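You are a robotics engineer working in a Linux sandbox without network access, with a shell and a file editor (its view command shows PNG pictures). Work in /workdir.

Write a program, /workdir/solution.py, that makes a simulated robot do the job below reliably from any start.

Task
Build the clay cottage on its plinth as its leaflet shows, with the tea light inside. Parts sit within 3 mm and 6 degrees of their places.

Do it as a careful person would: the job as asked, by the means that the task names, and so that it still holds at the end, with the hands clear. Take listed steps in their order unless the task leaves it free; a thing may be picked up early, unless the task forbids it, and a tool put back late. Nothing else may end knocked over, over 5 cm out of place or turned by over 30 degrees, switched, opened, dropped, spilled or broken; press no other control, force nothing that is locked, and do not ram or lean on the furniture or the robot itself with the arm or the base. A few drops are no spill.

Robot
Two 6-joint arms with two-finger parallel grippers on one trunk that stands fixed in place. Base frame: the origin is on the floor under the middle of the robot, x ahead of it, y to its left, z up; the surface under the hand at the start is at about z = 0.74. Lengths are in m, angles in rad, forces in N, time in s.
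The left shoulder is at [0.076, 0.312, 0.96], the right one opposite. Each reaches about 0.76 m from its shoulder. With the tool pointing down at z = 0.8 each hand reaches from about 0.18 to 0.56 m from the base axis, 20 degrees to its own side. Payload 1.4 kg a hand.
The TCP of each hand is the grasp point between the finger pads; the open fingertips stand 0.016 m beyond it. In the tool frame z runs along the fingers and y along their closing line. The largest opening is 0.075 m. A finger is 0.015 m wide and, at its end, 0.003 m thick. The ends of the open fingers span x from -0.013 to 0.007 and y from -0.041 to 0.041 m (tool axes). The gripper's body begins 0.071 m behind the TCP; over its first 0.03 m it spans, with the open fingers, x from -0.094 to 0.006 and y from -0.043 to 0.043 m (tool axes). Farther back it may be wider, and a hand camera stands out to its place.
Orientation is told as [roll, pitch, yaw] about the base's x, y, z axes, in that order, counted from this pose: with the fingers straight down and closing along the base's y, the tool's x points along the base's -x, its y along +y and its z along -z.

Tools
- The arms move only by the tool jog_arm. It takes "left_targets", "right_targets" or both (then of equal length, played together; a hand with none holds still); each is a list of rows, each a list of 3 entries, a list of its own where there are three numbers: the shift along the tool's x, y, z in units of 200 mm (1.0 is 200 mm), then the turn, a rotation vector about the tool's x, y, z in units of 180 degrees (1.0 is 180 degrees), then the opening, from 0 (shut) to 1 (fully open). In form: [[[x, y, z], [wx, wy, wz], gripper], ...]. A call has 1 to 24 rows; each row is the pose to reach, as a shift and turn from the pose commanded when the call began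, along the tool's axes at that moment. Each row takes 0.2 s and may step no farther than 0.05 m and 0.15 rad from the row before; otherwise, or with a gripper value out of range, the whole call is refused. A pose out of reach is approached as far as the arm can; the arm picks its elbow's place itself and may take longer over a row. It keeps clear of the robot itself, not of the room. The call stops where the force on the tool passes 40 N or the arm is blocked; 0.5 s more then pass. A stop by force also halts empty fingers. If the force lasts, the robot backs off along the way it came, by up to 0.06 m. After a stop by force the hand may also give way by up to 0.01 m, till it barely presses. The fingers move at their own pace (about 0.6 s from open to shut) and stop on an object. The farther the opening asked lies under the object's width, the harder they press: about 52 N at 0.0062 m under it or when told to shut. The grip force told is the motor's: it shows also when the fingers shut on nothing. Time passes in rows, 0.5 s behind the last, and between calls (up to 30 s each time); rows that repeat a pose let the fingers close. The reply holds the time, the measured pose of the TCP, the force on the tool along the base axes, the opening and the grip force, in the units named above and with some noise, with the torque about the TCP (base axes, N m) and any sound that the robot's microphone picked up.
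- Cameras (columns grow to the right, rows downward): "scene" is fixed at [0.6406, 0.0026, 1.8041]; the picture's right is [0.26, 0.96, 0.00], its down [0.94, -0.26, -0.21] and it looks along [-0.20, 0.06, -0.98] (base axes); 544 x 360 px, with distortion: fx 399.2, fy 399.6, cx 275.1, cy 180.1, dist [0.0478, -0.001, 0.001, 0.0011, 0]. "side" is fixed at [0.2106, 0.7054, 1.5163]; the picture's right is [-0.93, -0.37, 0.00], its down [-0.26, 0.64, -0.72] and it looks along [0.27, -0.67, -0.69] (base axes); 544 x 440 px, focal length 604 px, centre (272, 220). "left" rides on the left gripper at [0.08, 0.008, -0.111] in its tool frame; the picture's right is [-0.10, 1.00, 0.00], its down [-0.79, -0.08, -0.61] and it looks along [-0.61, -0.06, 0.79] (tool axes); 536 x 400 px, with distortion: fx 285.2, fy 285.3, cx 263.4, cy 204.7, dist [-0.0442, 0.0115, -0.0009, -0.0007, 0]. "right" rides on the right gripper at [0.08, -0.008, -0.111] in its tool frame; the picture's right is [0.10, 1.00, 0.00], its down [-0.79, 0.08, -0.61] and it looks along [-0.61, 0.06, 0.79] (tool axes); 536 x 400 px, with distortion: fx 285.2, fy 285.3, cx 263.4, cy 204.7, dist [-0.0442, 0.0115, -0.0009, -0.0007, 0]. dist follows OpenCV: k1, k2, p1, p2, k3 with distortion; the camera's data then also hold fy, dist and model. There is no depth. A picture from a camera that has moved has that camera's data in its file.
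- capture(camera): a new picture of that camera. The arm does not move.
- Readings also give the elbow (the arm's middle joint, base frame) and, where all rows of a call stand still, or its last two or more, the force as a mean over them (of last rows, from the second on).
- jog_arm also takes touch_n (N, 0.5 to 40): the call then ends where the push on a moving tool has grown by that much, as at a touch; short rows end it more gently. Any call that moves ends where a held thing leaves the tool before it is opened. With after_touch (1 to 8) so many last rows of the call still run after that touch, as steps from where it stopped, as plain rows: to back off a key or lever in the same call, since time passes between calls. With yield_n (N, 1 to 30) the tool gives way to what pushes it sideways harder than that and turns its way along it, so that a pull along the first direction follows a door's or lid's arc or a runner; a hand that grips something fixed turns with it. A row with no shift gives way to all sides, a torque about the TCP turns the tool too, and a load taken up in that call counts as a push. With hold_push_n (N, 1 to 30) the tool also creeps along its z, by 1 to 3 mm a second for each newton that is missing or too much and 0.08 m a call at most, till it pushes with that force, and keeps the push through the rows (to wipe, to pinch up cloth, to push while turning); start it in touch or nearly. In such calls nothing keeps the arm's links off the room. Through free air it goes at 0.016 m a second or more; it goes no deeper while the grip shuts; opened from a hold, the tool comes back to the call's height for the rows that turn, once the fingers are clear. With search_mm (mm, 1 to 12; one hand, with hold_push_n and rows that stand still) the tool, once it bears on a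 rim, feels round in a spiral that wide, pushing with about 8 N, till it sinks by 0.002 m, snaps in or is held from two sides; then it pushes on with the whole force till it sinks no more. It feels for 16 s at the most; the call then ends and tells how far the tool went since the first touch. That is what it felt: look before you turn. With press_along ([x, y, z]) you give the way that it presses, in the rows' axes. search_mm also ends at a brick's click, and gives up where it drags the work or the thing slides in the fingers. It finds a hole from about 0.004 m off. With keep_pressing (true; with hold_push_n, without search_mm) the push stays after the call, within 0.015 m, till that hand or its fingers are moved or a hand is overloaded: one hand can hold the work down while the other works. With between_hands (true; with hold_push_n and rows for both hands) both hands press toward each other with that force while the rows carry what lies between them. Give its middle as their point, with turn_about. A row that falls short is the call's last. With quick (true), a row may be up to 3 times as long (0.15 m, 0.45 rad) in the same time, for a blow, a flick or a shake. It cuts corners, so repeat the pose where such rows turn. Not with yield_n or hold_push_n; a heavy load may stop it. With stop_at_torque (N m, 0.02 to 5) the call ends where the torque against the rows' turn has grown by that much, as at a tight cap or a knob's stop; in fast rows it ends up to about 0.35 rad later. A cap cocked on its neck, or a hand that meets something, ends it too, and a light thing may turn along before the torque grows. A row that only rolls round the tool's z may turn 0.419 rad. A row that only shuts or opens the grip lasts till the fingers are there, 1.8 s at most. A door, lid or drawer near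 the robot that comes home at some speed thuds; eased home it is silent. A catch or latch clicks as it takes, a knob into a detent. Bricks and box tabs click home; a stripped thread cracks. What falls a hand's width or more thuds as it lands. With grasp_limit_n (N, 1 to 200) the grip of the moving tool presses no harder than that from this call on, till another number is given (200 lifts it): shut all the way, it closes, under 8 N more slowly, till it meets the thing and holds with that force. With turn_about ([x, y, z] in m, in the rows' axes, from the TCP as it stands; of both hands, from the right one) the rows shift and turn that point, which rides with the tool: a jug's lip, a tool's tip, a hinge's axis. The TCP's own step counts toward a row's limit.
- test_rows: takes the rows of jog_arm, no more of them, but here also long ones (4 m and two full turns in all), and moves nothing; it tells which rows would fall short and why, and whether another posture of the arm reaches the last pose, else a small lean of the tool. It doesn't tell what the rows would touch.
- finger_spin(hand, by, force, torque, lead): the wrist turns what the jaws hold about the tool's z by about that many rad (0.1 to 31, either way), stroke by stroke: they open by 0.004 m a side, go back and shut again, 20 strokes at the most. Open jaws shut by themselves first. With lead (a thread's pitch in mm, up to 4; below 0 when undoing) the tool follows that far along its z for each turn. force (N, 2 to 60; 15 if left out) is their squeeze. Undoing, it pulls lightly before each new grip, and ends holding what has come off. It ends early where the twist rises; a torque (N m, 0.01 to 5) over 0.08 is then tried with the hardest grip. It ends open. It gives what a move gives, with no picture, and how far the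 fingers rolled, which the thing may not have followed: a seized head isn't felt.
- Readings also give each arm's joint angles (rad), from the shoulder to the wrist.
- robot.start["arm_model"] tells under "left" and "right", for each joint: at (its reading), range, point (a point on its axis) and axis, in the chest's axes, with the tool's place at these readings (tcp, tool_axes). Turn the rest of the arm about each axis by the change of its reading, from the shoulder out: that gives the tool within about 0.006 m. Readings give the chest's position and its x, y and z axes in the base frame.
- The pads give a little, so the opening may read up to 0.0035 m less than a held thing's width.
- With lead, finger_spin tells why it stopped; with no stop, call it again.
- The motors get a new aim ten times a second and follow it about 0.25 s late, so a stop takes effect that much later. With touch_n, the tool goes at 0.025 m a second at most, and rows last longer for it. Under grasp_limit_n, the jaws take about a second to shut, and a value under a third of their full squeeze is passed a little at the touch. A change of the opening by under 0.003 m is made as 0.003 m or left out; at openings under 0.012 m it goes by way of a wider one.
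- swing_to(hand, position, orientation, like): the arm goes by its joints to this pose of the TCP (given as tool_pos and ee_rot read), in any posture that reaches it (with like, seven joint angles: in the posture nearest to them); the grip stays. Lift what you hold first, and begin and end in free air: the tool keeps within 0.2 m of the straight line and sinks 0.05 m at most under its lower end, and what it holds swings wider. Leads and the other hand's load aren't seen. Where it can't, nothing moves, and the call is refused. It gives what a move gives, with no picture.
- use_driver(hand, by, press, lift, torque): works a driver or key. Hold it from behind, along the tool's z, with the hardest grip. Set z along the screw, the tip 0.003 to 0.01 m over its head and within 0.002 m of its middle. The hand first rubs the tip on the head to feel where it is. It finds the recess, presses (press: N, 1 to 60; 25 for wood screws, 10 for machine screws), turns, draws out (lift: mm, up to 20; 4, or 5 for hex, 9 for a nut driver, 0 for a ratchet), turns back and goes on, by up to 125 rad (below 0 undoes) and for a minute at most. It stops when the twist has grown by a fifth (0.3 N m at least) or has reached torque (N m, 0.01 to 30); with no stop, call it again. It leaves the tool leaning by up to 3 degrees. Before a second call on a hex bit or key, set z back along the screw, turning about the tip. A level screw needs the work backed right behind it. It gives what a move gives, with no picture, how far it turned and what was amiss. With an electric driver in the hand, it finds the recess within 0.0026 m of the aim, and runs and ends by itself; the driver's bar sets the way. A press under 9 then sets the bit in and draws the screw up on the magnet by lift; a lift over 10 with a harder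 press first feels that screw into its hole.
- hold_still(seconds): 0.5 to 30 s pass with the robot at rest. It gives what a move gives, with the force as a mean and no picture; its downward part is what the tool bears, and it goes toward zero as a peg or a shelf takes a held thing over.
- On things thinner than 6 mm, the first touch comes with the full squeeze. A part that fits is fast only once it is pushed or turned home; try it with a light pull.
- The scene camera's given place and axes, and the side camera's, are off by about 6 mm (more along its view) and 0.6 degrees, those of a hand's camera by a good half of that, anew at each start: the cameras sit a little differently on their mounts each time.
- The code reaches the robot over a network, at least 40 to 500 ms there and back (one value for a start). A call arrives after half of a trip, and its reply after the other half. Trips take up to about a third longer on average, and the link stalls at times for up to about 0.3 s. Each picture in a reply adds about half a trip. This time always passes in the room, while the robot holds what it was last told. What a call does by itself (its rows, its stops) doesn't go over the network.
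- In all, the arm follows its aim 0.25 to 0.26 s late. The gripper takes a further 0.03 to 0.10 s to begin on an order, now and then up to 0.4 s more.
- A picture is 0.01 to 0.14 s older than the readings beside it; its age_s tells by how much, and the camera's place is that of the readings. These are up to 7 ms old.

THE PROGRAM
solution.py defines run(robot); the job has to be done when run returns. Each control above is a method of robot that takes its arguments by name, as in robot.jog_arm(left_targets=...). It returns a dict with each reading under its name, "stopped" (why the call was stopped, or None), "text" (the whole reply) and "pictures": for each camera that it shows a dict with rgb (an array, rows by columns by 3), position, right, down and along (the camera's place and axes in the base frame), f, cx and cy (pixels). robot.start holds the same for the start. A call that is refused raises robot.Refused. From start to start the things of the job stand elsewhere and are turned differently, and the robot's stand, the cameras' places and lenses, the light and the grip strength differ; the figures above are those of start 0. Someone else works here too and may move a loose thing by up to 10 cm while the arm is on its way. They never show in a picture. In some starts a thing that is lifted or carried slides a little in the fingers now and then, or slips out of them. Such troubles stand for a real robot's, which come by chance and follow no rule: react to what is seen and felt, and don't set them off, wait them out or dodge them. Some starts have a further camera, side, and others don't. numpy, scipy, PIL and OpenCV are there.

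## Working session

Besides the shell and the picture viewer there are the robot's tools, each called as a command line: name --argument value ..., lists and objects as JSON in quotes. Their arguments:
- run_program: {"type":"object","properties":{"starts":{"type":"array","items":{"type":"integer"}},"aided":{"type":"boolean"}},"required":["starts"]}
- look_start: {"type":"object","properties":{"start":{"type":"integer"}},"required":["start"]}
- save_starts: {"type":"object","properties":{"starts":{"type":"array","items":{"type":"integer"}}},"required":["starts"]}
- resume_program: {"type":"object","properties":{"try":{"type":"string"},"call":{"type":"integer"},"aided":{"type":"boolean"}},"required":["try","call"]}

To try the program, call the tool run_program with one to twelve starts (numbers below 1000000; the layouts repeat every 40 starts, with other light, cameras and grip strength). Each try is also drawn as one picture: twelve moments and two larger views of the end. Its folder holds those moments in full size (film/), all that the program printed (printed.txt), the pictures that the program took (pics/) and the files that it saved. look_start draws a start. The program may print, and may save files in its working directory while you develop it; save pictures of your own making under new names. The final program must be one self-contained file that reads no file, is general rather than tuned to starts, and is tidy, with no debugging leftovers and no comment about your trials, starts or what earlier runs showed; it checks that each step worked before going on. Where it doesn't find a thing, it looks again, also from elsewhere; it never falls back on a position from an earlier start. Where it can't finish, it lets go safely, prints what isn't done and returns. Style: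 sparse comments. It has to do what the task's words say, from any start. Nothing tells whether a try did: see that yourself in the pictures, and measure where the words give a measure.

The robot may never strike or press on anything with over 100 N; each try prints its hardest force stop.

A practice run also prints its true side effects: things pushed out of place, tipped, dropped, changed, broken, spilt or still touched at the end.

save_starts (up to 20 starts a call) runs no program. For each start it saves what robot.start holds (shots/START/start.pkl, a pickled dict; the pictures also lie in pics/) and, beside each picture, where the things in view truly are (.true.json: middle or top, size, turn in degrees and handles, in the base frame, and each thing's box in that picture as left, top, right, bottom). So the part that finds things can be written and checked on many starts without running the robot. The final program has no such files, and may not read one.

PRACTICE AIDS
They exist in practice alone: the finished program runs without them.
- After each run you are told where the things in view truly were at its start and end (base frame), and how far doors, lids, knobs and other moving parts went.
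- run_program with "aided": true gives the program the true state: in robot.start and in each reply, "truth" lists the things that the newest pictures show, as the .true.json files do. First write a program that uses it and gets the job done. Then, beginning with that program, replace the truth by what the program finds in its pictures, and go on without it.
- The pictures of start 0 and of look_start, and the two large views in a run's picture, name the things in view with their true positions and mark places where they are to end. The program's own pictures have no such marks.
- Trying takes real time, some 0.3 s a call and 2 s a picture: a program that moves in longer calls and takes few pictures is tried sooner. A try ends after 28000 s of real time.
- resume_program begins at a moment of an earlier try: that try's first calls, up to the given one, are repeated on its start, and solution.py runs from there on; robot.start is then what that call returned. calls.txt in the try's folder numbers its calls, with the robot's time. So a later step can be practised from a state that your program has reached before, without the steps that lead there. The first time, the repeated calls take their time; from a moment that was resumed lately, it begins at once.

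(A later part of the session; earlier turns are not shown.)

```bash
cd /workdir && cat src/g_hand.py
```

```text
# ---------------------------------------------------------------- moving

CRUISE, STROKE, ARM_PAD = TABLE + 0.1, 0.045, 0.045
LEVEL = np.array([1, 1, 0, 0, 0, 1])
# Per joint: the torque per radian that it lags behind its order, and how far friction lets it lag.
STIFFNESS = np.array([80, 80, 80, 10, 10, 10])
STICKING = np.array([1.8, 6.5, 4, 3, 3, 2.8]) * 1e-3


class Trouble(Exception):
    """A step did not go as planned."""


def lifted(q, by):
    """The arm drawn up at the shoulder, with the hand keeping its lean as far as it can."""
    q = q.copy()
    q[1] -= by
    q[3] = min(q[3] + by, UPPER[3] - 0.1)
    return q


def hand_shape(T, opening):
    return [Block(gripper_at(round(opening * 1e4)), T), Block(WRIST, T)]


def arm_shape(s, q, opening):
    frames = links(s, q)
    return hand_shape(frames[-1], opening) + [Block(model, frames[j]) for j, model in LIMBS.items()]


@functools.lru_cache(maxsize=None)
def padded(model):
    model = copy.copy(model)
    model.hulls = [planes - (0, 0, 0, ARM_PAD) for planes in model.hulls]
    model.bounds = model.bounds[0] - ARM_PAD, model.bounds[1] + ARM_PAD
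    return model


def keep_out(blocks):
    """The room that the robot keeps free round an arm."""
    return [Block(padded(block.model), block.T) for block in blocks]


class Hand:
    """One arm with its gripper and camera. Poses are true ones unless they are called orders."""

    def __init__(self, world, side):
        self.world, self.robot, self.side, self.s = world, world.robot, side, SIGN[side]
        start = self.robot.start
        self.tool = Tool(world.filter, self.s, np.delete(start[side + '_joint angles'], 2))
        self.camera = Frame(world.filter, side)
        self.camera.put(self.tool, camera_mount(self.s), spread((2, 2, 4), 0.25))
        self.body = Frame(world.filter, 'gripper', GRIPPER)
        self.body.put(self.tool, np.eye(4), spread(0.03, 0.01))
        self.held, self.width = None, 0.0
        self.note(start)
        self.order = self.aim = self.read_pose()
        self.grip = self.opening
        self.home = tool_pose(shoulder(self.s) + rz(self.s * 55 * DEG) @ (0.3, 0, 0.03), self.s * 55 * DEG, 10 * DEG)

    def note(self, reply):
        self.tool.read(np.delete(reply[self.side + '_joint angles'], 2))
        self.opening = reply[self.side + '_grip_width']
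        self.body.model = gripper_at(round(self.opening * 1e4))

    @property
    def T(self):
        return self.tool.T

    def shape(self):
        return arm_shape(self.s, self.tool.q, self.opening)

    def read_pose(self):
        return links(self.s, self.tool.reading)[-1]

    def trunk_room(self, postures, opening):
        """How far the hand stays from the robot's own body, which the robot judges by its readings."""
        blocks = [block for q in self.tool.readings_for(postures) for block in hand_shape(links(self.s, q)[-1], opening)]
        return Crowd([Block(TRUNK, np.eye(4))], 0).room(blocks)

    def orders_for(self, postures):
        """Orders that lead through true postures, each joint being told a little more for its friction."""
        readings = self.tool.readings_for(postures).clip(LOWER + 0.012, UPPER - 0.012)
        steps = np.diff([self.tool.reading, *readings], axis=0)
        self.aim = links(self.s, readings[-1])[-1]
        return [links(self.s, q)[-1] for q in readings + STICKING * (steps / STICKING / 0.3).clip(-1, 1)]

    def joints_for(self, T):
        q = solve_joints(self.s, T)
        q = q.clip(LOWER + self.tool.errors[0], UPPER + self.tool.errors[0])
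        if norm(difference(links(self.s, q)[-1], T) * (1, 1, 1, 0.1, 0.1, 0.1)) > 0.012:
            raise Trouble(f"a pose is out of the {self.side} arm's reach")
        return q

    def pressing(self, T, point, force):
        """The posture to aim at so that the soft arm, held up at a pose, pushes with a force at a point."""
        q = self.joints_for(T)
        torques = [F[:3, :3] @ axis @ np.cross(point - F[:3, 3], force) for F, axis in zip(links(self.s, q), joint_axes(self.s))]
        return q + torques / STIFFNESS

    def send(self, orders, grips=None):
        """Plays orders as rows. Returns whether all of them ran."""
        grips = grips or [self.grip] * len(orders)
        for first in range(0, len(orders), 24):
            batch = list(zip(orders, grips))[first:first + 24]
            steps = [(log(inv(self.order) @ T), grip) for T, grip in batch]
            rows = [[(d[:3] / 0.2).tolist(), (d[3:] / np.pi).tolist(), float(np.clip(grip / FULL_OPENING, 0, 1))] for d, grip in steps]
            try:
                reply = self.robot.jog_arm(**{self.side + '_targets': rows})
            except self.robot.Refused as refusal:
                raise Trouble(f'the {self.side} arm refused a move: {refusal}') from None
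            self.note(reply)
            whole = not reply['stopped'] and 'out of reach' not in reply['text']
            told, (self.order, self.grip) = [self.order, *orders[first:]], batch[-1]
            if not whole:
                self.order = self.aim = self.read_pose()
            if not reply['stopped'] and (short := re.search(r'\(row (\d+): .*short by ([\d.]+) m', reply['text'])):
                reached, missed = told[int(short[1]) - 1:][:2]
                self.order = between(missed, reached, min(float(short[2]) / (norm((missed - reached)[:3, 3]) + 1e-6), 1))
            if self.held and self.opening < self.width - 0.005:
                part, self.held = self.held, None
                part.lose()
                raise Trouble(f'the {part.kind} slipped out of the fingers')
            if 'other arm' in reply['text'] or reply['stopped']:
                raise Trouble(f'the {self.side} arm was stopped')
            if not whole:
                return False
        return True

    def towards(self, goals, step):
        """Orders that lead through the goals in straight lines."""
        orders = [self.order]
        for goal in goals:
            origin, gap = orders[-1], log(inv(orders[-1]) @ goal)
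            n = int(max(norm(gap[:3]) / step, norm(gap[3:]) / min(0.13, 5 * step))) + 1
            orders += [between(origin, goal, (k + 1) / n) for k in range(n)]
        return orders[1:]

    def follow(self, postures, step):
        return self.send(self.towards(self.orders_for(postures), step))

    def go(self, *poses, step=0.02):
        return self.follow([self.joints_for(T) for T in poses], step)

    def settle(self, free=True):
        """Learns from where a move has ended what the robot takes its order to be. Large gaps count only in free air."""
        gap = difference(self.read_pose(), self.aim)
        usual = gap.clip(-spread(3, 1), spread(3, 1))
        self.order = moved(self.order, 0.3 * usual + (gap - usual) * free)

    def lower(self, T, step=0.02):
        """Goes down through what should be free air, a short way at a time."""
        start = self.T
        count = int((start[2, 3] - T[2, 3]) / 0.026) + 1 if start[2, 3] > T[2, 3] else 1
        for k in range(count):
            goal = between(start, T, (k + 1) / count)
            self.go(goal, step=step)
            if self.T[2, 3] > goal[2, 3] + 0.008:
                self.send([self.order] * 3)
            if self.T[2, 3] > goal[2, 3] + 0.01:
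                self.go(raised(self.T, 0.01))
                raise Trouble(f'the {self.side} hand came down on something')
            self.settle(False)

        """Moves the fingers, with the arm at ease where it is."""
        self.go(self.T)
        self.send([self.order], [opening])

    def route(self, goal, margin=0.02):
        """Joint waypoints to a posture, over everything that stands in the way."""
        start, rng = self.tool.q, self.world.rng
        crowd = self.world.crowd([self.held], keep_out(self.world.other(self).shape()))
        unknown = Crowd([], CRUISE - margin)

        def room(q):
            gripper, wrist, _, *limbs = arm_shape(self.s, q, self.opening)
            blocks = [gripper, wrist, *limbs] + ([Block(self.held.model, gripper.T @ self.held.local)] if self.held else [])
            ahead = app(inv(links(self.s, q)[0]) @ gripper.T, (-0.044, 0, -0.1663))[0]
            return gripper.T[:3, 3], np.r_[crowd.rooms(blocks), ahead - 0.04, unknown.room(blocks)]

        ends = [room(start), room(goal)]
        slopes = np.r_[np.full(len(crowd.solids) + 2, 0.15), 0.3]

        @functools.lru_cache(maxsize=None)
        def free(a, b):
            way = np.linspace(a, b, int(np.abs(np.subtract(a, b)) @ (20, 20, 16, 10, 10, 5)) + 2)
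            for at, left in map(room, rng.permutation(way)):
                needed = np.minimum(*[had - 0.003 + slopes * norm(at - end) for end, had in ends])
                if np.any(left < needed.clip(max=margin)):
                    return False
            return True

        lifts = sorted(itertools.product((0, 0.1, 0.2, 0.35, 0.5), repeat=2), key=lambda pair: sum(pair) + max(pair))
        ways = [(start, lifted(start, up), lifted(goal, down), goal) for up, down in lifts]
        for _ in range(60):
            via = lifted(start + rng.uniform(0, 1, 6) * (goal - start) + rng.normal(0, 0.25, 6), rng.uniform(0.1, 0.7))
            up, down = rng.choice((0, 0.1, 0.2, 0.35), 2)
            ways.append((start, lifted(start, up), via.clip(LOWER + 0.3, UPPER - 0.3), lifted(goal, down), goal))
        for way in ways:
            if all(free(tuple(a), tuple(b)) for a, b in zip(way, way[1:]) if norm(b - a) > 0):
                return way

    def travel(self, T, grip=None):
        """Goes to a pose in free air, if there is a way; the other arm makes room if it has to."""
        goal, other = self.joints_for(T), self.world.other(self)
        if T is not self.home and not other.held and Crowd(keep_out(other.shape()), 0).room(arm_shape(self.s, goal, self.opening)) < 0.015:
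            other.park()
        way = self.route(goal)
        if way is None and T is not self.home and not other.held:
            other.park()
            way = self.route(goal)
        way = way or self.route(goal, 0.01)
        if way is None:
            return False
        postures = [q for a, b in zip(way, way[1:]) if norm(b - a) > 0
                    for q in np.linspace(a, b, int(np.abs(b - a) @ (14, 14, 12, 8, 8, 7) / 1.5) + 2)[1:]]
        orders = self.towards(self.orders_for(postures or [goal]), 0.04)
        grips = [self.grip if grip is None or k < len(orders) - 3 else grip for k in range(len(orders))]
        if not self.send(orders, grips) and norm(self.T[:3, 3] - T[:3, 3]) > 0.02:
            raise Trouble(f'the {self.side} arm was stopped on its way')
        self.settle()
        return True

    def reach(self, T, grip=None):
        if not self.travel(T, grip):
            raise Trouble(f'there is no free way for the {self.side} arm')

    def over(self, T, least):
        """A pose with a clear way down to that height over another; at cruising height where the arm reaches so far."""
        crowd, low = self.world.crowd([self.held]), raised(T, least)
        inward = np.r_[(shoulder(self.s) - T[:3, 3])[:2], 0]
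        inward /= norm(inward)

        def rooms(at):
            return crowd.rooms(hand_shape(at, self.opening) + ([Block(self.held.model, at @ self.held.local)] if self.held else []))

        rise, had = max(least, CRUISE + 0.02 - T[2, 3] + (0.05 if self.held else 0)), rooms(low) - 0.001
        needed, least_spare = had.clip(max=np.clip(had.min(), 0.003, 0.01)), min(self.tool.solve(low)[1] - 0.01, 0)
        changes = (0, 0), (0, 8), (15, 0), (0, 16), (30, 0), (0, -10), (-20, 0)
        for height, (pull, lean) in itertools.product(np.linspace(rise, least, 4), changes):
            above = moved(raised(T, height), np.r_[inward * pull * MM, np.cross((0, 0, lean * DEG), inward)])
            way = np.array([between(above, low, share) for share in np.linspace(0, 1, 7)[:-1]])
            spare = self.tool.solve(way)[1]
            if spare[0] > 0.06 and spare.min() > least_spare and rooms(above).min() > 0.015 and all(np.all(rooms(at) > needed) for at in way[1:]):
                return above
        return low

    def withdraw(self):
        """Rises straight out from between things, then on to cruising height."""
        ups = [raised(self.T, height) for height in (0, 0.015, 0.03, STROKE)]
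        ups = [T for T in ups if self.tool.solve(T)[1] > -0.05] or ups[:1]
        self.go(ups[-1], step=0.012)
        self.go(self.over(self.T, 0))
        self.settle()

    def park(self):
        if norm(log(inv(self.T) @ self.home) * (1, 1, 1, 0.1, 0.1, 0.1)) > 0.06:
            self.travel(self.home)
```

```bash
cd /workdir && cat src/h_plan.py src/f_scene.py
```

```text
# ---------------------------------------------------------------- choosing grasps and viewpoints

# Per kind, in millimetres and degrees: the point between the pads, the closing line's heading,
# the width there, how far the TCP stays behind that point, and a cost for the less sure holds.
GABLE_PINCHES = [(0, 0, 68, 0, 8, 0, 0), (16, 0, 57, 0, 8, 0, 0.3), (-16, 0, 57, 0, 8, 0, 0.3)]
WEBS = {'plinth': [(0, 12, 0, 56.4, 0), (0, 12, 90, 59.2, 0), (0, 58.5, 0, 19, 0.5), (54, -55, 0, 26.1, 0.7)],
        'slotted board': [(-52, -27.7, 0, 46.1, 0.8), (-52, -66.1, 0, 13.8, 1.2), (-52, 27.5, 0, 45.6, 0.8), (52, 27.5, 0, 45.6, 0.8)],
        'peg board': [(-83, 0, 90, 24.1, 1.3)]}
PINCHES = {
    **{kind: [(x, y, -3.5, yaw + flip, width, 11.5, cost) for flip in (0, 180) for x, y, yaw, width, cost in webs] for kind, webs in WEBS.items()},
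    'tea light': [(0, 0, 13, 0, 38, 10, 0), (0, 0, 14, 0, 38, 11, 0.2)],
    'doorway gable': GABLE_PINCHES,
    'window gable': GABLE_PINCHES,
    'wall': [(x, 0, z, 0, 8, 0, abs(x) / 60 + (z - 45) / 40) for x in (0, -12, 12) for z in (45, 52)],
    'fence': [(x, 0, 30, 0, 7, 1, abs(x) / 50) for x in (0, -11, 11)],
    'door': [(0, 0, 38, 0, 7, 0, 0), (5, 0, 37, 0, 7, 3, 0.4), (-5, 0, 37, 0, 7, 3, 0.4)],
    'roof': [(2, 0, z, yaw, 20, 10.5, cost) for yaw in (0, 180) for z, cost in [(15, 0), (17, 0.5)]] + [
        (0, y, z, yaw, 48.4, 11.5, 0.5 + z / 8 + abs(y) / 60) for yaw in (90, 270) for y in (0, -34, 34) for z in (6, 7.5)],
    'ridge': [(0, y, 16.5, 90, 22, 9, abs(y) / 50) for y in (0, -20, 20)],
    'chimney': [(0, 0, 24, 0, 18.5, 8, 0)],
    'poplar': [(0, 0, 38, 0, 24.5, 6, 0)],
    'round tree': [(0, 0, 26, 0, 32, 7, 0)],
}
# A move sets a part's leading corner off its place by u, v and z, with the part tipped lengthwise and leaning
# crosswise, and pushes it along, across and down. Millimetres, degrees and newtons.
Move = collections.namedtuple('Move', 'u v z tip lean along across down', defaults=(0,) * 5)
# Where a part may catch: the move to wait in, the stages that lead on, the height and the play that show it is through,
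# and a matrix that mirrors and turns the moves.
Gate = collections.namedtuple('Gate', 'hover stages through play side', defaults=(np.inf, np.eye(3)))
HOME = Move(0, 0, 0, down=3)


def across_groove(u, tip, rest):
    """A leaning plate is swept over a groove till its lower edge meets the far side, and is stood up in it."""
    return [[Move(u, -2.5, 7.3, tip, 8), Move(u, -2.5, 7.3, tip, 8, down=2.5), Move(u, 0.4, 6, tip, 8, across=3.5, down=2.5)],
            [Move(u, 0.4, max(rest, 4), tip, 8, across=0.7, down=2.5), Move(u, 0, rest, tip, down=2.5)]]


def along_groove(tip, rest):
    """A tipped part is pushed on till its lower end meets the end of its hollow, and is set level."""
    return [[Move(0.4, 0, rest - 0.5, tip, along=3, down=1.5)], [Move(0.4, 0, rest / 3, 0.6 * tip, along=2.5, down=2), HOME]]


def groove(u, tip, rest):
    return Gate(Move(u, -2.5, 12, tip, 8), across_groove(u, tip, rest) + along_groove(tip, rest), 4)


def hole(depth, play=np.inf):
    return Gate(Move(0, 0, depth + 3), [[Move(0, 0, depth - 5)], [HOME]], depth / 2, play)


# A leaning trunk dips into its hole, is drawn against the far side and stood up.
PLANTING = Gate(Move(0, -3, 12, 0, 14), [[Move(0, -3, 7, 0, 14), Move(0, -3, 7, 0, 14, down=2), Move(0, 0.8, 6, 0, 14, across=1.9, down=2)],
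                                         [Move(0, 0.4, 5, 0, 7, across=1, down=2.5), Move(0, 0, 3, down=2)], [HOME]], 4)
GATES = {
    'tea light': [Gate(Move(-3, 0, 8, 8), [[Move(-3, 0, 2.5, 8), Move(-3, 0, 2.5, 8, down=2)]] + along_groove(8, 2), 2.8)],
    'doorway gable': [groove(-3, 5, 1.6)],
    'window gable': [groove(-3, 5, 1.6)],
    # A wall first passes between the gables; at the end it pushes each gable's foot, which sets them upright.
    'wall': [Gate(Move(-2.5, 0, 68, 8), [[Move(-2.5, 0, 60, 8), Move(1.2, 0, 57, 8)], [Move(0.6, 0, 51, 5.6), Move(0, 0, 45)]], 56),
             Gate(Move(0, -2.5, 12, 0, 8), across_groove(0, 0, 2.5) + [[Move(0.6, 0, 2.5, along=2.2)], [Move(-0.6, 0, 2.5, along=-2.2)], [HOME]], 4)],
    'fence': [groove(-3, 6, 2.9)],
    'door': [groove(-2.5, 8.5, 5)],
    'roof': [Gate(Move(-5, 0, 5), [[Move(-5, 0, 0), Move(-5, 0, 0, down=1.5), Move(0, 0, 0, down=1.5)]], 2.8, 1.5)],
    'ridge': [hole(9, 1.5)],
    'chimney': [hole(8)],
    'poplar': [PLANTING],
    'round tree': [PLANTING],
}
ONTO_TABLE = Gate(Move(0, 0, 8), [[Move(0, 0, -5)]], 7)
TAKE_GAP, LEAVE_GAP = 0.013, 0.008
AWKWARD, HOPELESS = 4.0, 6.5
Plan = collections.namedtuple('Plan', 'cost hand width take base leave')


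def stroke_of(kind):
    return max(STROKE, (GATES[kind][0].hover.z + 11) * MM)


def sole(kind):
    return MODELS[kind].verts[MODELS[kind].verts[:, 2] < 1e-6]


def eased(gate, share):
    """The gate with only a share of its tilts and sweeps."""
    (hover,), *stages = [[Move(*np.multiply(move, share))._replace(z=move.z, down=move.down) for move in stage] for stage in [[gate.hover], *gate.stages]]
    return gate._replace(hover=hover, stages=stages)


def lead(kind, move, side):
    """What a move means: the part's pose from its place, the leading corner, and the force."""
    corner = sole(kind).max(0) * (move.tip > 0, move.lean > 0, 0)
    offset = spot(move.u, move.v, move.z) @ pose(corner, turn(np.array([-move.lean, move.tip, 0]) * DEG)) @ pose(-corner)
    return pose(R=side) @ offset @ pose(R=side.T), side @ corner, side @ (move.along, move.across, -move.down)


def symmetry(kind):
    return np.array([spot(0, 0, 0, yaw) for yaw in range(0, 360, 20 if kind in ROUND else 360 if kind in ('roof', *WEBS) else 180)])


@functools.lru_cache(maxsize=None)
def grasps(kind):
    """Tool poses in the part's frame, with their widths and costs."""
    itself = Crowd([] if kind in WEBS else [Block(MODELS[kind], np.eye(4))], -1)
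    found = [(spot(x, y, z, yaw) @ tool_pose((0, 0, 0), pitch=pitch * DEG) @ spot(0, 0, -depth), width * MM, cost)
             for x, y, z, yaw, width, depth, cost in PINCHES[kind] for pitch in np.linspace(-60, 60, 17)
             if kind not in WEBS or -20 < pitch < 40]
    return tuple(map(np.array, zip(*[(G, width, cost) for G, width, cost in found if itself.room(hand_shape(G, width + 0.004)) > 0])))


@functools.lru_cache(maxsize=None)
def scant_holds(kind):
    """Holds that reach farther but only serve to drag a part: flatter, shallower and askew."""
    itself, found = Crowd([Block(MODELS[kind], np.eye(4))], -1), []
    for pinch, skew, back, pitch in itertools.product(PINCHES[kind], (0, -16, 16, -30, 30), (-4, 0, 4, 8), (-45, -30, 0, 30, 45, 51, 54, 57)):
        x, y, z, yaw, width, depth, _ = pinch
        G = spot(x, y, z, yaw + skew) @ spot(-back, 0, 0) @ tool_pose((0, 0, 0), pitch=pitch * DEG) @ spot(0, 0, -depth)
        pads = app(G, np.array([(4 * np.sign(pitch), side * (width / 2 / np.cos(skew * DEG) - 1.5), 12.5) for side in (1, -1)]) * MM)
        if itself.distances(pads).max() < 0 and itself.room(hand_shape(G, (width + 20) * MM)) > 0:
            found.append((G, width * MM, abs(skew) / 60 + max(back, 0) / 25))
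    return tuple(map(np.array, zip(*found)))


def before_trunk(tools):
    return (tools[..., 0, :3] @ WRIST.verts.T).min(-1) + tools[..., 0, 3] - TRUNK.verts[:, 0].max()


def strain(hand, tools, stroke):
    """What it costs an arm to hold tool poses and to rise from them."""
    room = np.minimum(hand.tool.solve(tools)[1], hand.tool.solve(raised(tools, stroke))[1] + 0.04)
    lean = ((np.arcsin(-tools[..., 2, 0].clip(-1, 1)) - 10 * DEG) / (50 * DEG)) ** 2 + tools[..., 2, 1] ** 2
    cramped = (3 * (1 - before_trunk(tools) / 0.045).clip(0) ** 2).clip(max=4)
    return np.where(room > 0.07, lean + cramped + 1.5 * (1 - room / 0.3).clip(0) ** 2, np.inf)


class Stand:
    """A part at one pose, with each grasp in each of the part's symmetric turns."""

    def __init__(self, hands, kind, T, bodies, gap, stroke=STROKE, holds=None):
        self.G, self.widths, self.base_costs = holds or grasps(kind)
        self.hands, self.turns, self.T, self.gap, self.stroke = hands, symmetry(kind), T, gap, stroke
        self.tools = T @ self.turns @ self.G[:, None]
        flat = [body for body in bodies if body.model.mats[0] in (LAWN, WOOD)]
        self.flat, self.tall = Crowd(flat), Crowd([body for body in bodies if body not in flat and body.model is not TRUNK], 0)
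        self.closeness = np.full(self.tools.shape[:2], np.nan)

    def costs(self, move=None):
        """Per arm, grasp and turn, with the part and its surroundings moved if a move is given."""
        tools = self.tools if move is None else move @ self.tools
        strains = np.array([strain(hand, tools, self.stroke) for hand in self.hands])
        for g, k in np.argwhere(np.isfinite(strains).any(0) & np.isnan(self.closeness)):
            low, high, top = (hand_shape(raised(self.tools[g, k], h), self.widths[g] + self.gap) for h in (0, 0.02, 0.04))
            room = self.tall.room(low + high + top[:1]) if self.flat.room(low) > 0.0004 else 0
            self.closeness[g, k] = 2 * np.exp(-room / 0.003) + 0.4 * np.exp(-room / 0.015) if room > 0.0012 else np.inf
        costs = strains + np.nan_to_num(self.closeness, nan=np.inf, posinf=np.inf)
        for h, g, k in np.argwhere(np.isfinite(costs) & (before_trunk(tools) < 0.015)):
            hand, way = self.hands[h], np.array([raised(tools[g, k], height) for height in (0, 0.02, self.stroke)])
            if move is not None or hand.trunk_room(solve_joints(hand.s, way), self.widths[g] + self.gap) < 0:
                costs[h, g, k] = np.inf
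        return costs


def best_plan(world, takes, target, base, noise=0.0):
    """The cheapest grasp, given what each costs where the part is, that also suits a target on a base."""
    leaves = target.costs()
    total = takes.min(2) + leaves.min(2) + target.base_costs + world.rng.uniform(0, noise, takes.shape[:2])
    h, g = np.unravel_index(total.argmin(), total.shape)
    here, there = target.turns[takes[h, g].argmin()], target.turns[leaves[h, g].argmin()]
    return Plan(total[h, g], world.hands[h], target.widths[g], here @ target.G[g], base, inv(base.T) @ target.T @ there @ inv(here))


def finished_before(kind):
    """The kinds and places of the parts that may be on the plinth when one of this kind comes."""
    kinds = [dict.fromkeys(name.rstrip(' 12') for name in step) for step in STEPS]
    last = next(k for k, step in enumerate(kinds) if kind in step)
    return [(other, place) for step in kinds[:last + 1] for other in step for place in PLACES[other]]


def viewpoint(world, hands, points, distance, steepness, ignore=(), busy=(), across=np.zeros(3), towards=np.zeros(3)):
    """A hand, and a pose from which its camera sees the points from about that far and that steeply."""
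    rng, n, target = world.rng, 4000, points.mean(0)
    busy = [*busy, *(block for hand in world.hands if hand.held for block in hand.shape())]
    options = []
    for hand in hands:
        T = np.tile(np.eye(4), (n, 1, 1))
        T[:, :3, :3] = Rotation.from_euler('xyz', rng.uniform((-25, -45, -180), (25, 20, 180), (n, 3)), degrees=True).as_matrix() @ DOWN
        seen = rng.uniform((-0.5, -0.55, 1), (0.5, -0.15, 1), (n, 3))
        seen *= (rng.uniform(0.85, 1.6, n) * distance / norm(seen))[:, None]
        T[:, :3, 3] = target - np.einsum('nij,nj->ni', T[:, :3, :3], app(hand.camera.local, seen))
        T[0], seen[0] = hand.T, app(inv(hand.camera.T), target)
        eyes = (T @ hand.camera.local)[:, :3, 3]
        rays = (target - eyes) / norm(seen)[:, None]
        q, room = hand.tool.solve(T)
        cost = ((np.arcsin(-rays[:, 2]) - steepness) / (20 * DEG)) ** 2 + 2 * np.abs(np.log(norm(seen) / distance)) + 1.5 * np.abs(rays @ across)
        cost += 2 * (norm(towards) - rays @ towards) + 0.1 * norm(q - hand.tool.q) + 0.5 * np.abs(seen[:, 0] / seen[:, 2]) - 0.4 * (np.arange(n) == 0)
        usable = (room > 0.12) & (T[:, 2, 3] > CRUISE + 0.02) & (np.abs(seen[:, 0]) < 0.55 * seen[:, 2]) & (np.abs(seen[:, 1] / seen[:, 2] + 0.35) < 0.25)
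        options += [(cost[k], hand, T[k], q[k], eyes[k]) for k in np.flatnonzero(usable)]
    crowd, screens = world.crowd(extra=keep_out(busy)), world.crowd(ignore, busy)
    best = np.inf, None, None
    for cost, hand, T, q, eye in sorted(options, key=cheapness):
        if cost > best[0]:
            break
        lines = points + np.linspace(0.04, 0.85, 45)[:, None, None] * (eye - points)
        cost += 4 * np.mean(screens.distances(lines.reshape(-1, 3)).reshape(45, -1).min(0) < 0)
        if cost < best[0]:
            gripper, wrist, _, *limbs = arm_shape(hand.s, q, FULL_OPENING)
            if crowd.room([gripper, wrist, *limbs]) > 0.028:
                best = cost, hand, T
    return best[1:]


# ---------------------------------------------------------------- the table

STILL, NUDGED, SHOVED = spread(0.03, 0.03), spread(2, 2.5), spread(7, 9)
ON_BOARD, ON_PLINTH = spread((0.8, 0.5, 0.3), (1, 0.4, 0.7)), spread((0.35, 0.35, 0.2), (0.6, 0.3, 0.5))
PLANTED, IN_FINGERS = spread(0.25, 3), spread((0.12, 0.05, 0.12), (0.08, 0.15, 0.08))
PUSHED, SLIPPED = spread((0.8, 0.2, 0.8), (0.5, 3, 0.5)), spread((4, 0.5, 5), (1, 12, 1))


def camera_pose(picture):
    u, _, v = np.linalg.svd(np.c_[picture['right'], picture['down'], picture['along']])
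    return pose(picture['position'], u @ v)


class World:
    """The things on the table, the hands and the cameras."""

    def __init__(self, robot):
        self.robot, self.filter = robot, Filter()
        self.rng = np.random.default_rng(0)
        self.things = {name: Frame(self.filter, name, MODELS[name.rstrip(' 12')]) for name in ['plinth', *STORE, *PARTS]}
        self.plinth = self.things['plinth']
        for board, slots in STORE.items():
            for name, local in slots.items():
                self[name].put(self[board], local, ON_BOARD)
        self.hands = [Hand(self, side) for side in SIGN]
        self.overhead = Frame(self.filter, 'scene')
        self.top, self.leaflets, self.clutter = None, [], []

    def __getitem__(self, name):
        return self.things[name]

    def other(self, hand):
        return self.hands[hand is self.hands[0]]

    def bodies(self):
        return [body for body in (*self.things.values(), *self.leaflets, *self.clutter, Block(TRUNK, np.eye(4))) if body.known]

    def crowd(self, ignore=(), extra=()):
        return Crowd([body for body in (*self.bodies(), *extra) if body not in ignore])

    def view(self, hand=None):
        camera = hand.camera if hand else self.overhead
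        picture = self.robot.capture(camera=camera.name)['pictures'][camera.name]
        screens = [Block(STAND, np.eye(4))]
        for h in self.hands:
            if h is hand:
                h.tool.read(solve_joints(h.s, camera_pose(picture) @ inv(camera_mount(h.s))))
            screens += [h.body] if h is hand else h.shape()
        return View(camera, picture, [*self.things.values(), *self.leaflets], screens)

    def socket(self, part):
        """The pose that the nearest place on its board or on the plinth gives a part."""
        places = PLACES[part.kind] if part.parent is self.plinth else [STORE[part.parent.name][part.name]]
        if part.kind == 'chimney' and part.parent is self['ridge'].parent is self.plinth:
            places = [self['ridge'].local @ ON_RIDGE]
        gaps = [inv(part.local) @ place @ S for place in places for S in symmetry(part.kind)]
        gap = min(gaps, key=lambda gap: norm(log(gap) * (1, 1, 1, 0.03, 0.03, 0.03)))
        return part.local @ gap @ pose(R=rz(-heading(gap) * (part.kind in ROUND)))

    def seat(self, part, tilt=np.eye(4)):
        """Takes a part to stand in its nearest place, within the play that it has there."""
        play = ON_BOARD if part.parent is not self.plinth else PLANTED if part.kind in TREES else ON_PLINTH
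        part.put(part.parent, self.socket(part) @ tilt, play)

    def strays(self, thing):
        """The ways in which a thing may have moved, from the likeliest on, each with the proof that it needs."""
        def loosen(sd):
            return functools.partial(thing.loosen, sd)

        def lean(angle):
            return functools.partial(self.seat, thing, spot(0, 0, 4) @ pose(R=rx(angle * DEG)) @ spot(0, 0, -4))

        if isinstance(thing.parent, Tool):
            return [(0.9, loosen(PUSHED)), (1.3, thing.parent.loosen), (1.8, loosen(SLIPPED))]
        if thing.parent is None:
            upright = np.abs(thing.T[2, :3])
            return [(proof, loosen(sd * np.r_[1.1 - upright, 0.05 + upright / 2])) for proof, sd in [(0.5, NUDGED), (1, SHOVED)]]
        angles = (-5.7, 5.7) if thing.parent is self.plinth else (-8.5, 8.5, -18, 18)
        leans = [(0.7 + 0.6 * (abs(angle) > 10), lean(angle)) for angle in angles if thing.kind in PLATES]
        return [(0.2, lean(0)), *leans, (1.2 if thing.parent is self.plinth else 2, loosen(NUDGED)), (2 if thing.parent is self.plinth else 3, loosen(SHOVED))]

    def look(self, hand=None, focus=()):
        """Takes a picture and fits all that should show in it. Only what is held or in focus may have moved."""
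        view, things = self.view(hand), [thing for thing in self.things.values() if thing.known]
        held = [h.held for h in self.hands if h.held]
        for thing in things:
            thing.loosen(IN_FINGERS if thing in held else STILL)
        suspects = []
        if hand:
            far_off = [(1, functools.partial(self.regain, view))] if hand.tool.untried and self.plinth.known else []
            suspects.append(([thing for thing in things if thing not in held], far_off + [(1, hand.tool.loosen)]))
        for thing in filter({*focus, *held}.__contains__, things):
            suspects.append(([thing] + [part for part in things if part.parent is thing], self.strays(thing)))
        view.explain(things, suspects)
        return view

    def regain(self, view):
        """Finds the plinth by its colour, wherever it shows, which corrects an arm that is far from where it reads."""
        attitudes = [rz(angle * DEG) @ self.plinth.T[:3, :3] for angle in range(-15, 16, 5)]
        view.refresh()
        score, T = view.search([(self.plinth.model, np.eye(4))], attitudes, view.hidden, lambda point: TABLE)
        if score > 0.3:
            self.plinth.seen_at(T, view.camera, spread((4, 4, 30), (10, 10, 4)))

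    def face(self, view, roof):
        """Tells a roof's eaves from its top by the dormer's blue window. Returns whether that showed."""
        window = np.array([(7.8 - 0.56 * z, y, 15.3 + z) for y in (-3, 0, 3) for z in (-1.5, 0, 1)]) * MM
        for half_turns in 0, 1:
            T = roof.T @ spot(0, 0, 0, 180 * half_turns)
            if np.mean(view.likeness(view.lens.pick(view.flat, view.lens.pixel(app(inv(view.camera.T) @ T, window))), BLUE, 1.5) > 0.4) > 0.5:
                if half_turns:
                    roof.put(None, T, NUDGED * (1, 1, 0.2, 0.1, 0.1, 1))
                    view.match([roof])
                return True
        return False

    def floor(self, point):
        """The height of whatever a loose part would lie on there."""
        for thing in self.things.values():
            if thing.known and thing.name not in PARTS and np.all(np.abs(app(inv(thing.T), point)[:2]) < thing.model.verts.max(0)[:2]):
                return thing.T[2, 3]
        return TABLE

    def unseen(self, view, see_through=()):
        """The pixels that lie off the table, or are taken by what is known."""
        view.refresh()
        taken = np.isin(view.item, [k for k, body in enumerate(view.shown) if body not in see_through])
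        return (cv2.dilate(np.uint8(taken), np.ones((5, 5))) > 0) | (cv2.dilate(np.uint8(view.over(self.top)), np.ones((7, 7))) == 0)

    def survey(self):
        """Starts afresh, and learns from above where the table ends and what stands on it, the large things first."""
        self.leaflets = []
        self.overhead.put(None, camera_pose(self.robot.start['pictures']['scene']), spread((4, 4, 8), 0.45))
        for hand in self.hands:
            hand.tool.forget()
        for thing in self.things.values():
            if thing.parent is None:
                thing.local = None
        view = self.view()
        self.top = view.table_top()
        for name in 'plinth', *STORE:
            self.spot(view, self[name])
        self.leaflets = list(view.leaflets(self.unseen(view)))
        view.bodies += self.leaflets
        self.clutter = view.clutter(self.unseen(view), 0.075)
        view.bodies += self.clutter
        for name in 'tea light', 'roof 1', 'roof 2':
            self.spot(view, self[name])
        self.clutter += view.clutter(self.unseen(view), 0.03)
        return view

    def unclutter(self, thing):
        """Forgets the clutter that has turned out to be this thing."""
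        self.clutter = [block for block in self.clutter if norm((app(block.T, block.model.middle) - thing.T[:3, 3])[:2]) > thing.model.radius]

    def spot(self, view, thing):
        """Searches a picture for a thing that is missing and stands upright."""
        if thing.known:
            return True
        stored = {self[name]: local for name, local in STORE.get(thing.name, {}).items() if self[name].parent is thing}
        group = [(thing.model, np.eye(4))] + [(part.model, local) for part, local in stored.items()]
        attitudes = [rz(angle * DEG) for angle in np.arange(0, 360, 360 if thing.kind in ROUND else 7.5)]
        floors = [self[name] for name in ('plinth', *STORE) if thing.name in PARTS and thing.last_seen is not None]
        score, T = view.search(group, attitudes, self.unseen(view, floors), self.floor)
        if score < 0.42:
            return False
        thing.put(None, T, spread((60, 60, 0.7), (0.15, 0.15, 20)))
        thing.seen_at(T, view.camera, spread((4, 4, 30), (10, 10, 4)))
        view.match([thing, *stored])
        return True
```

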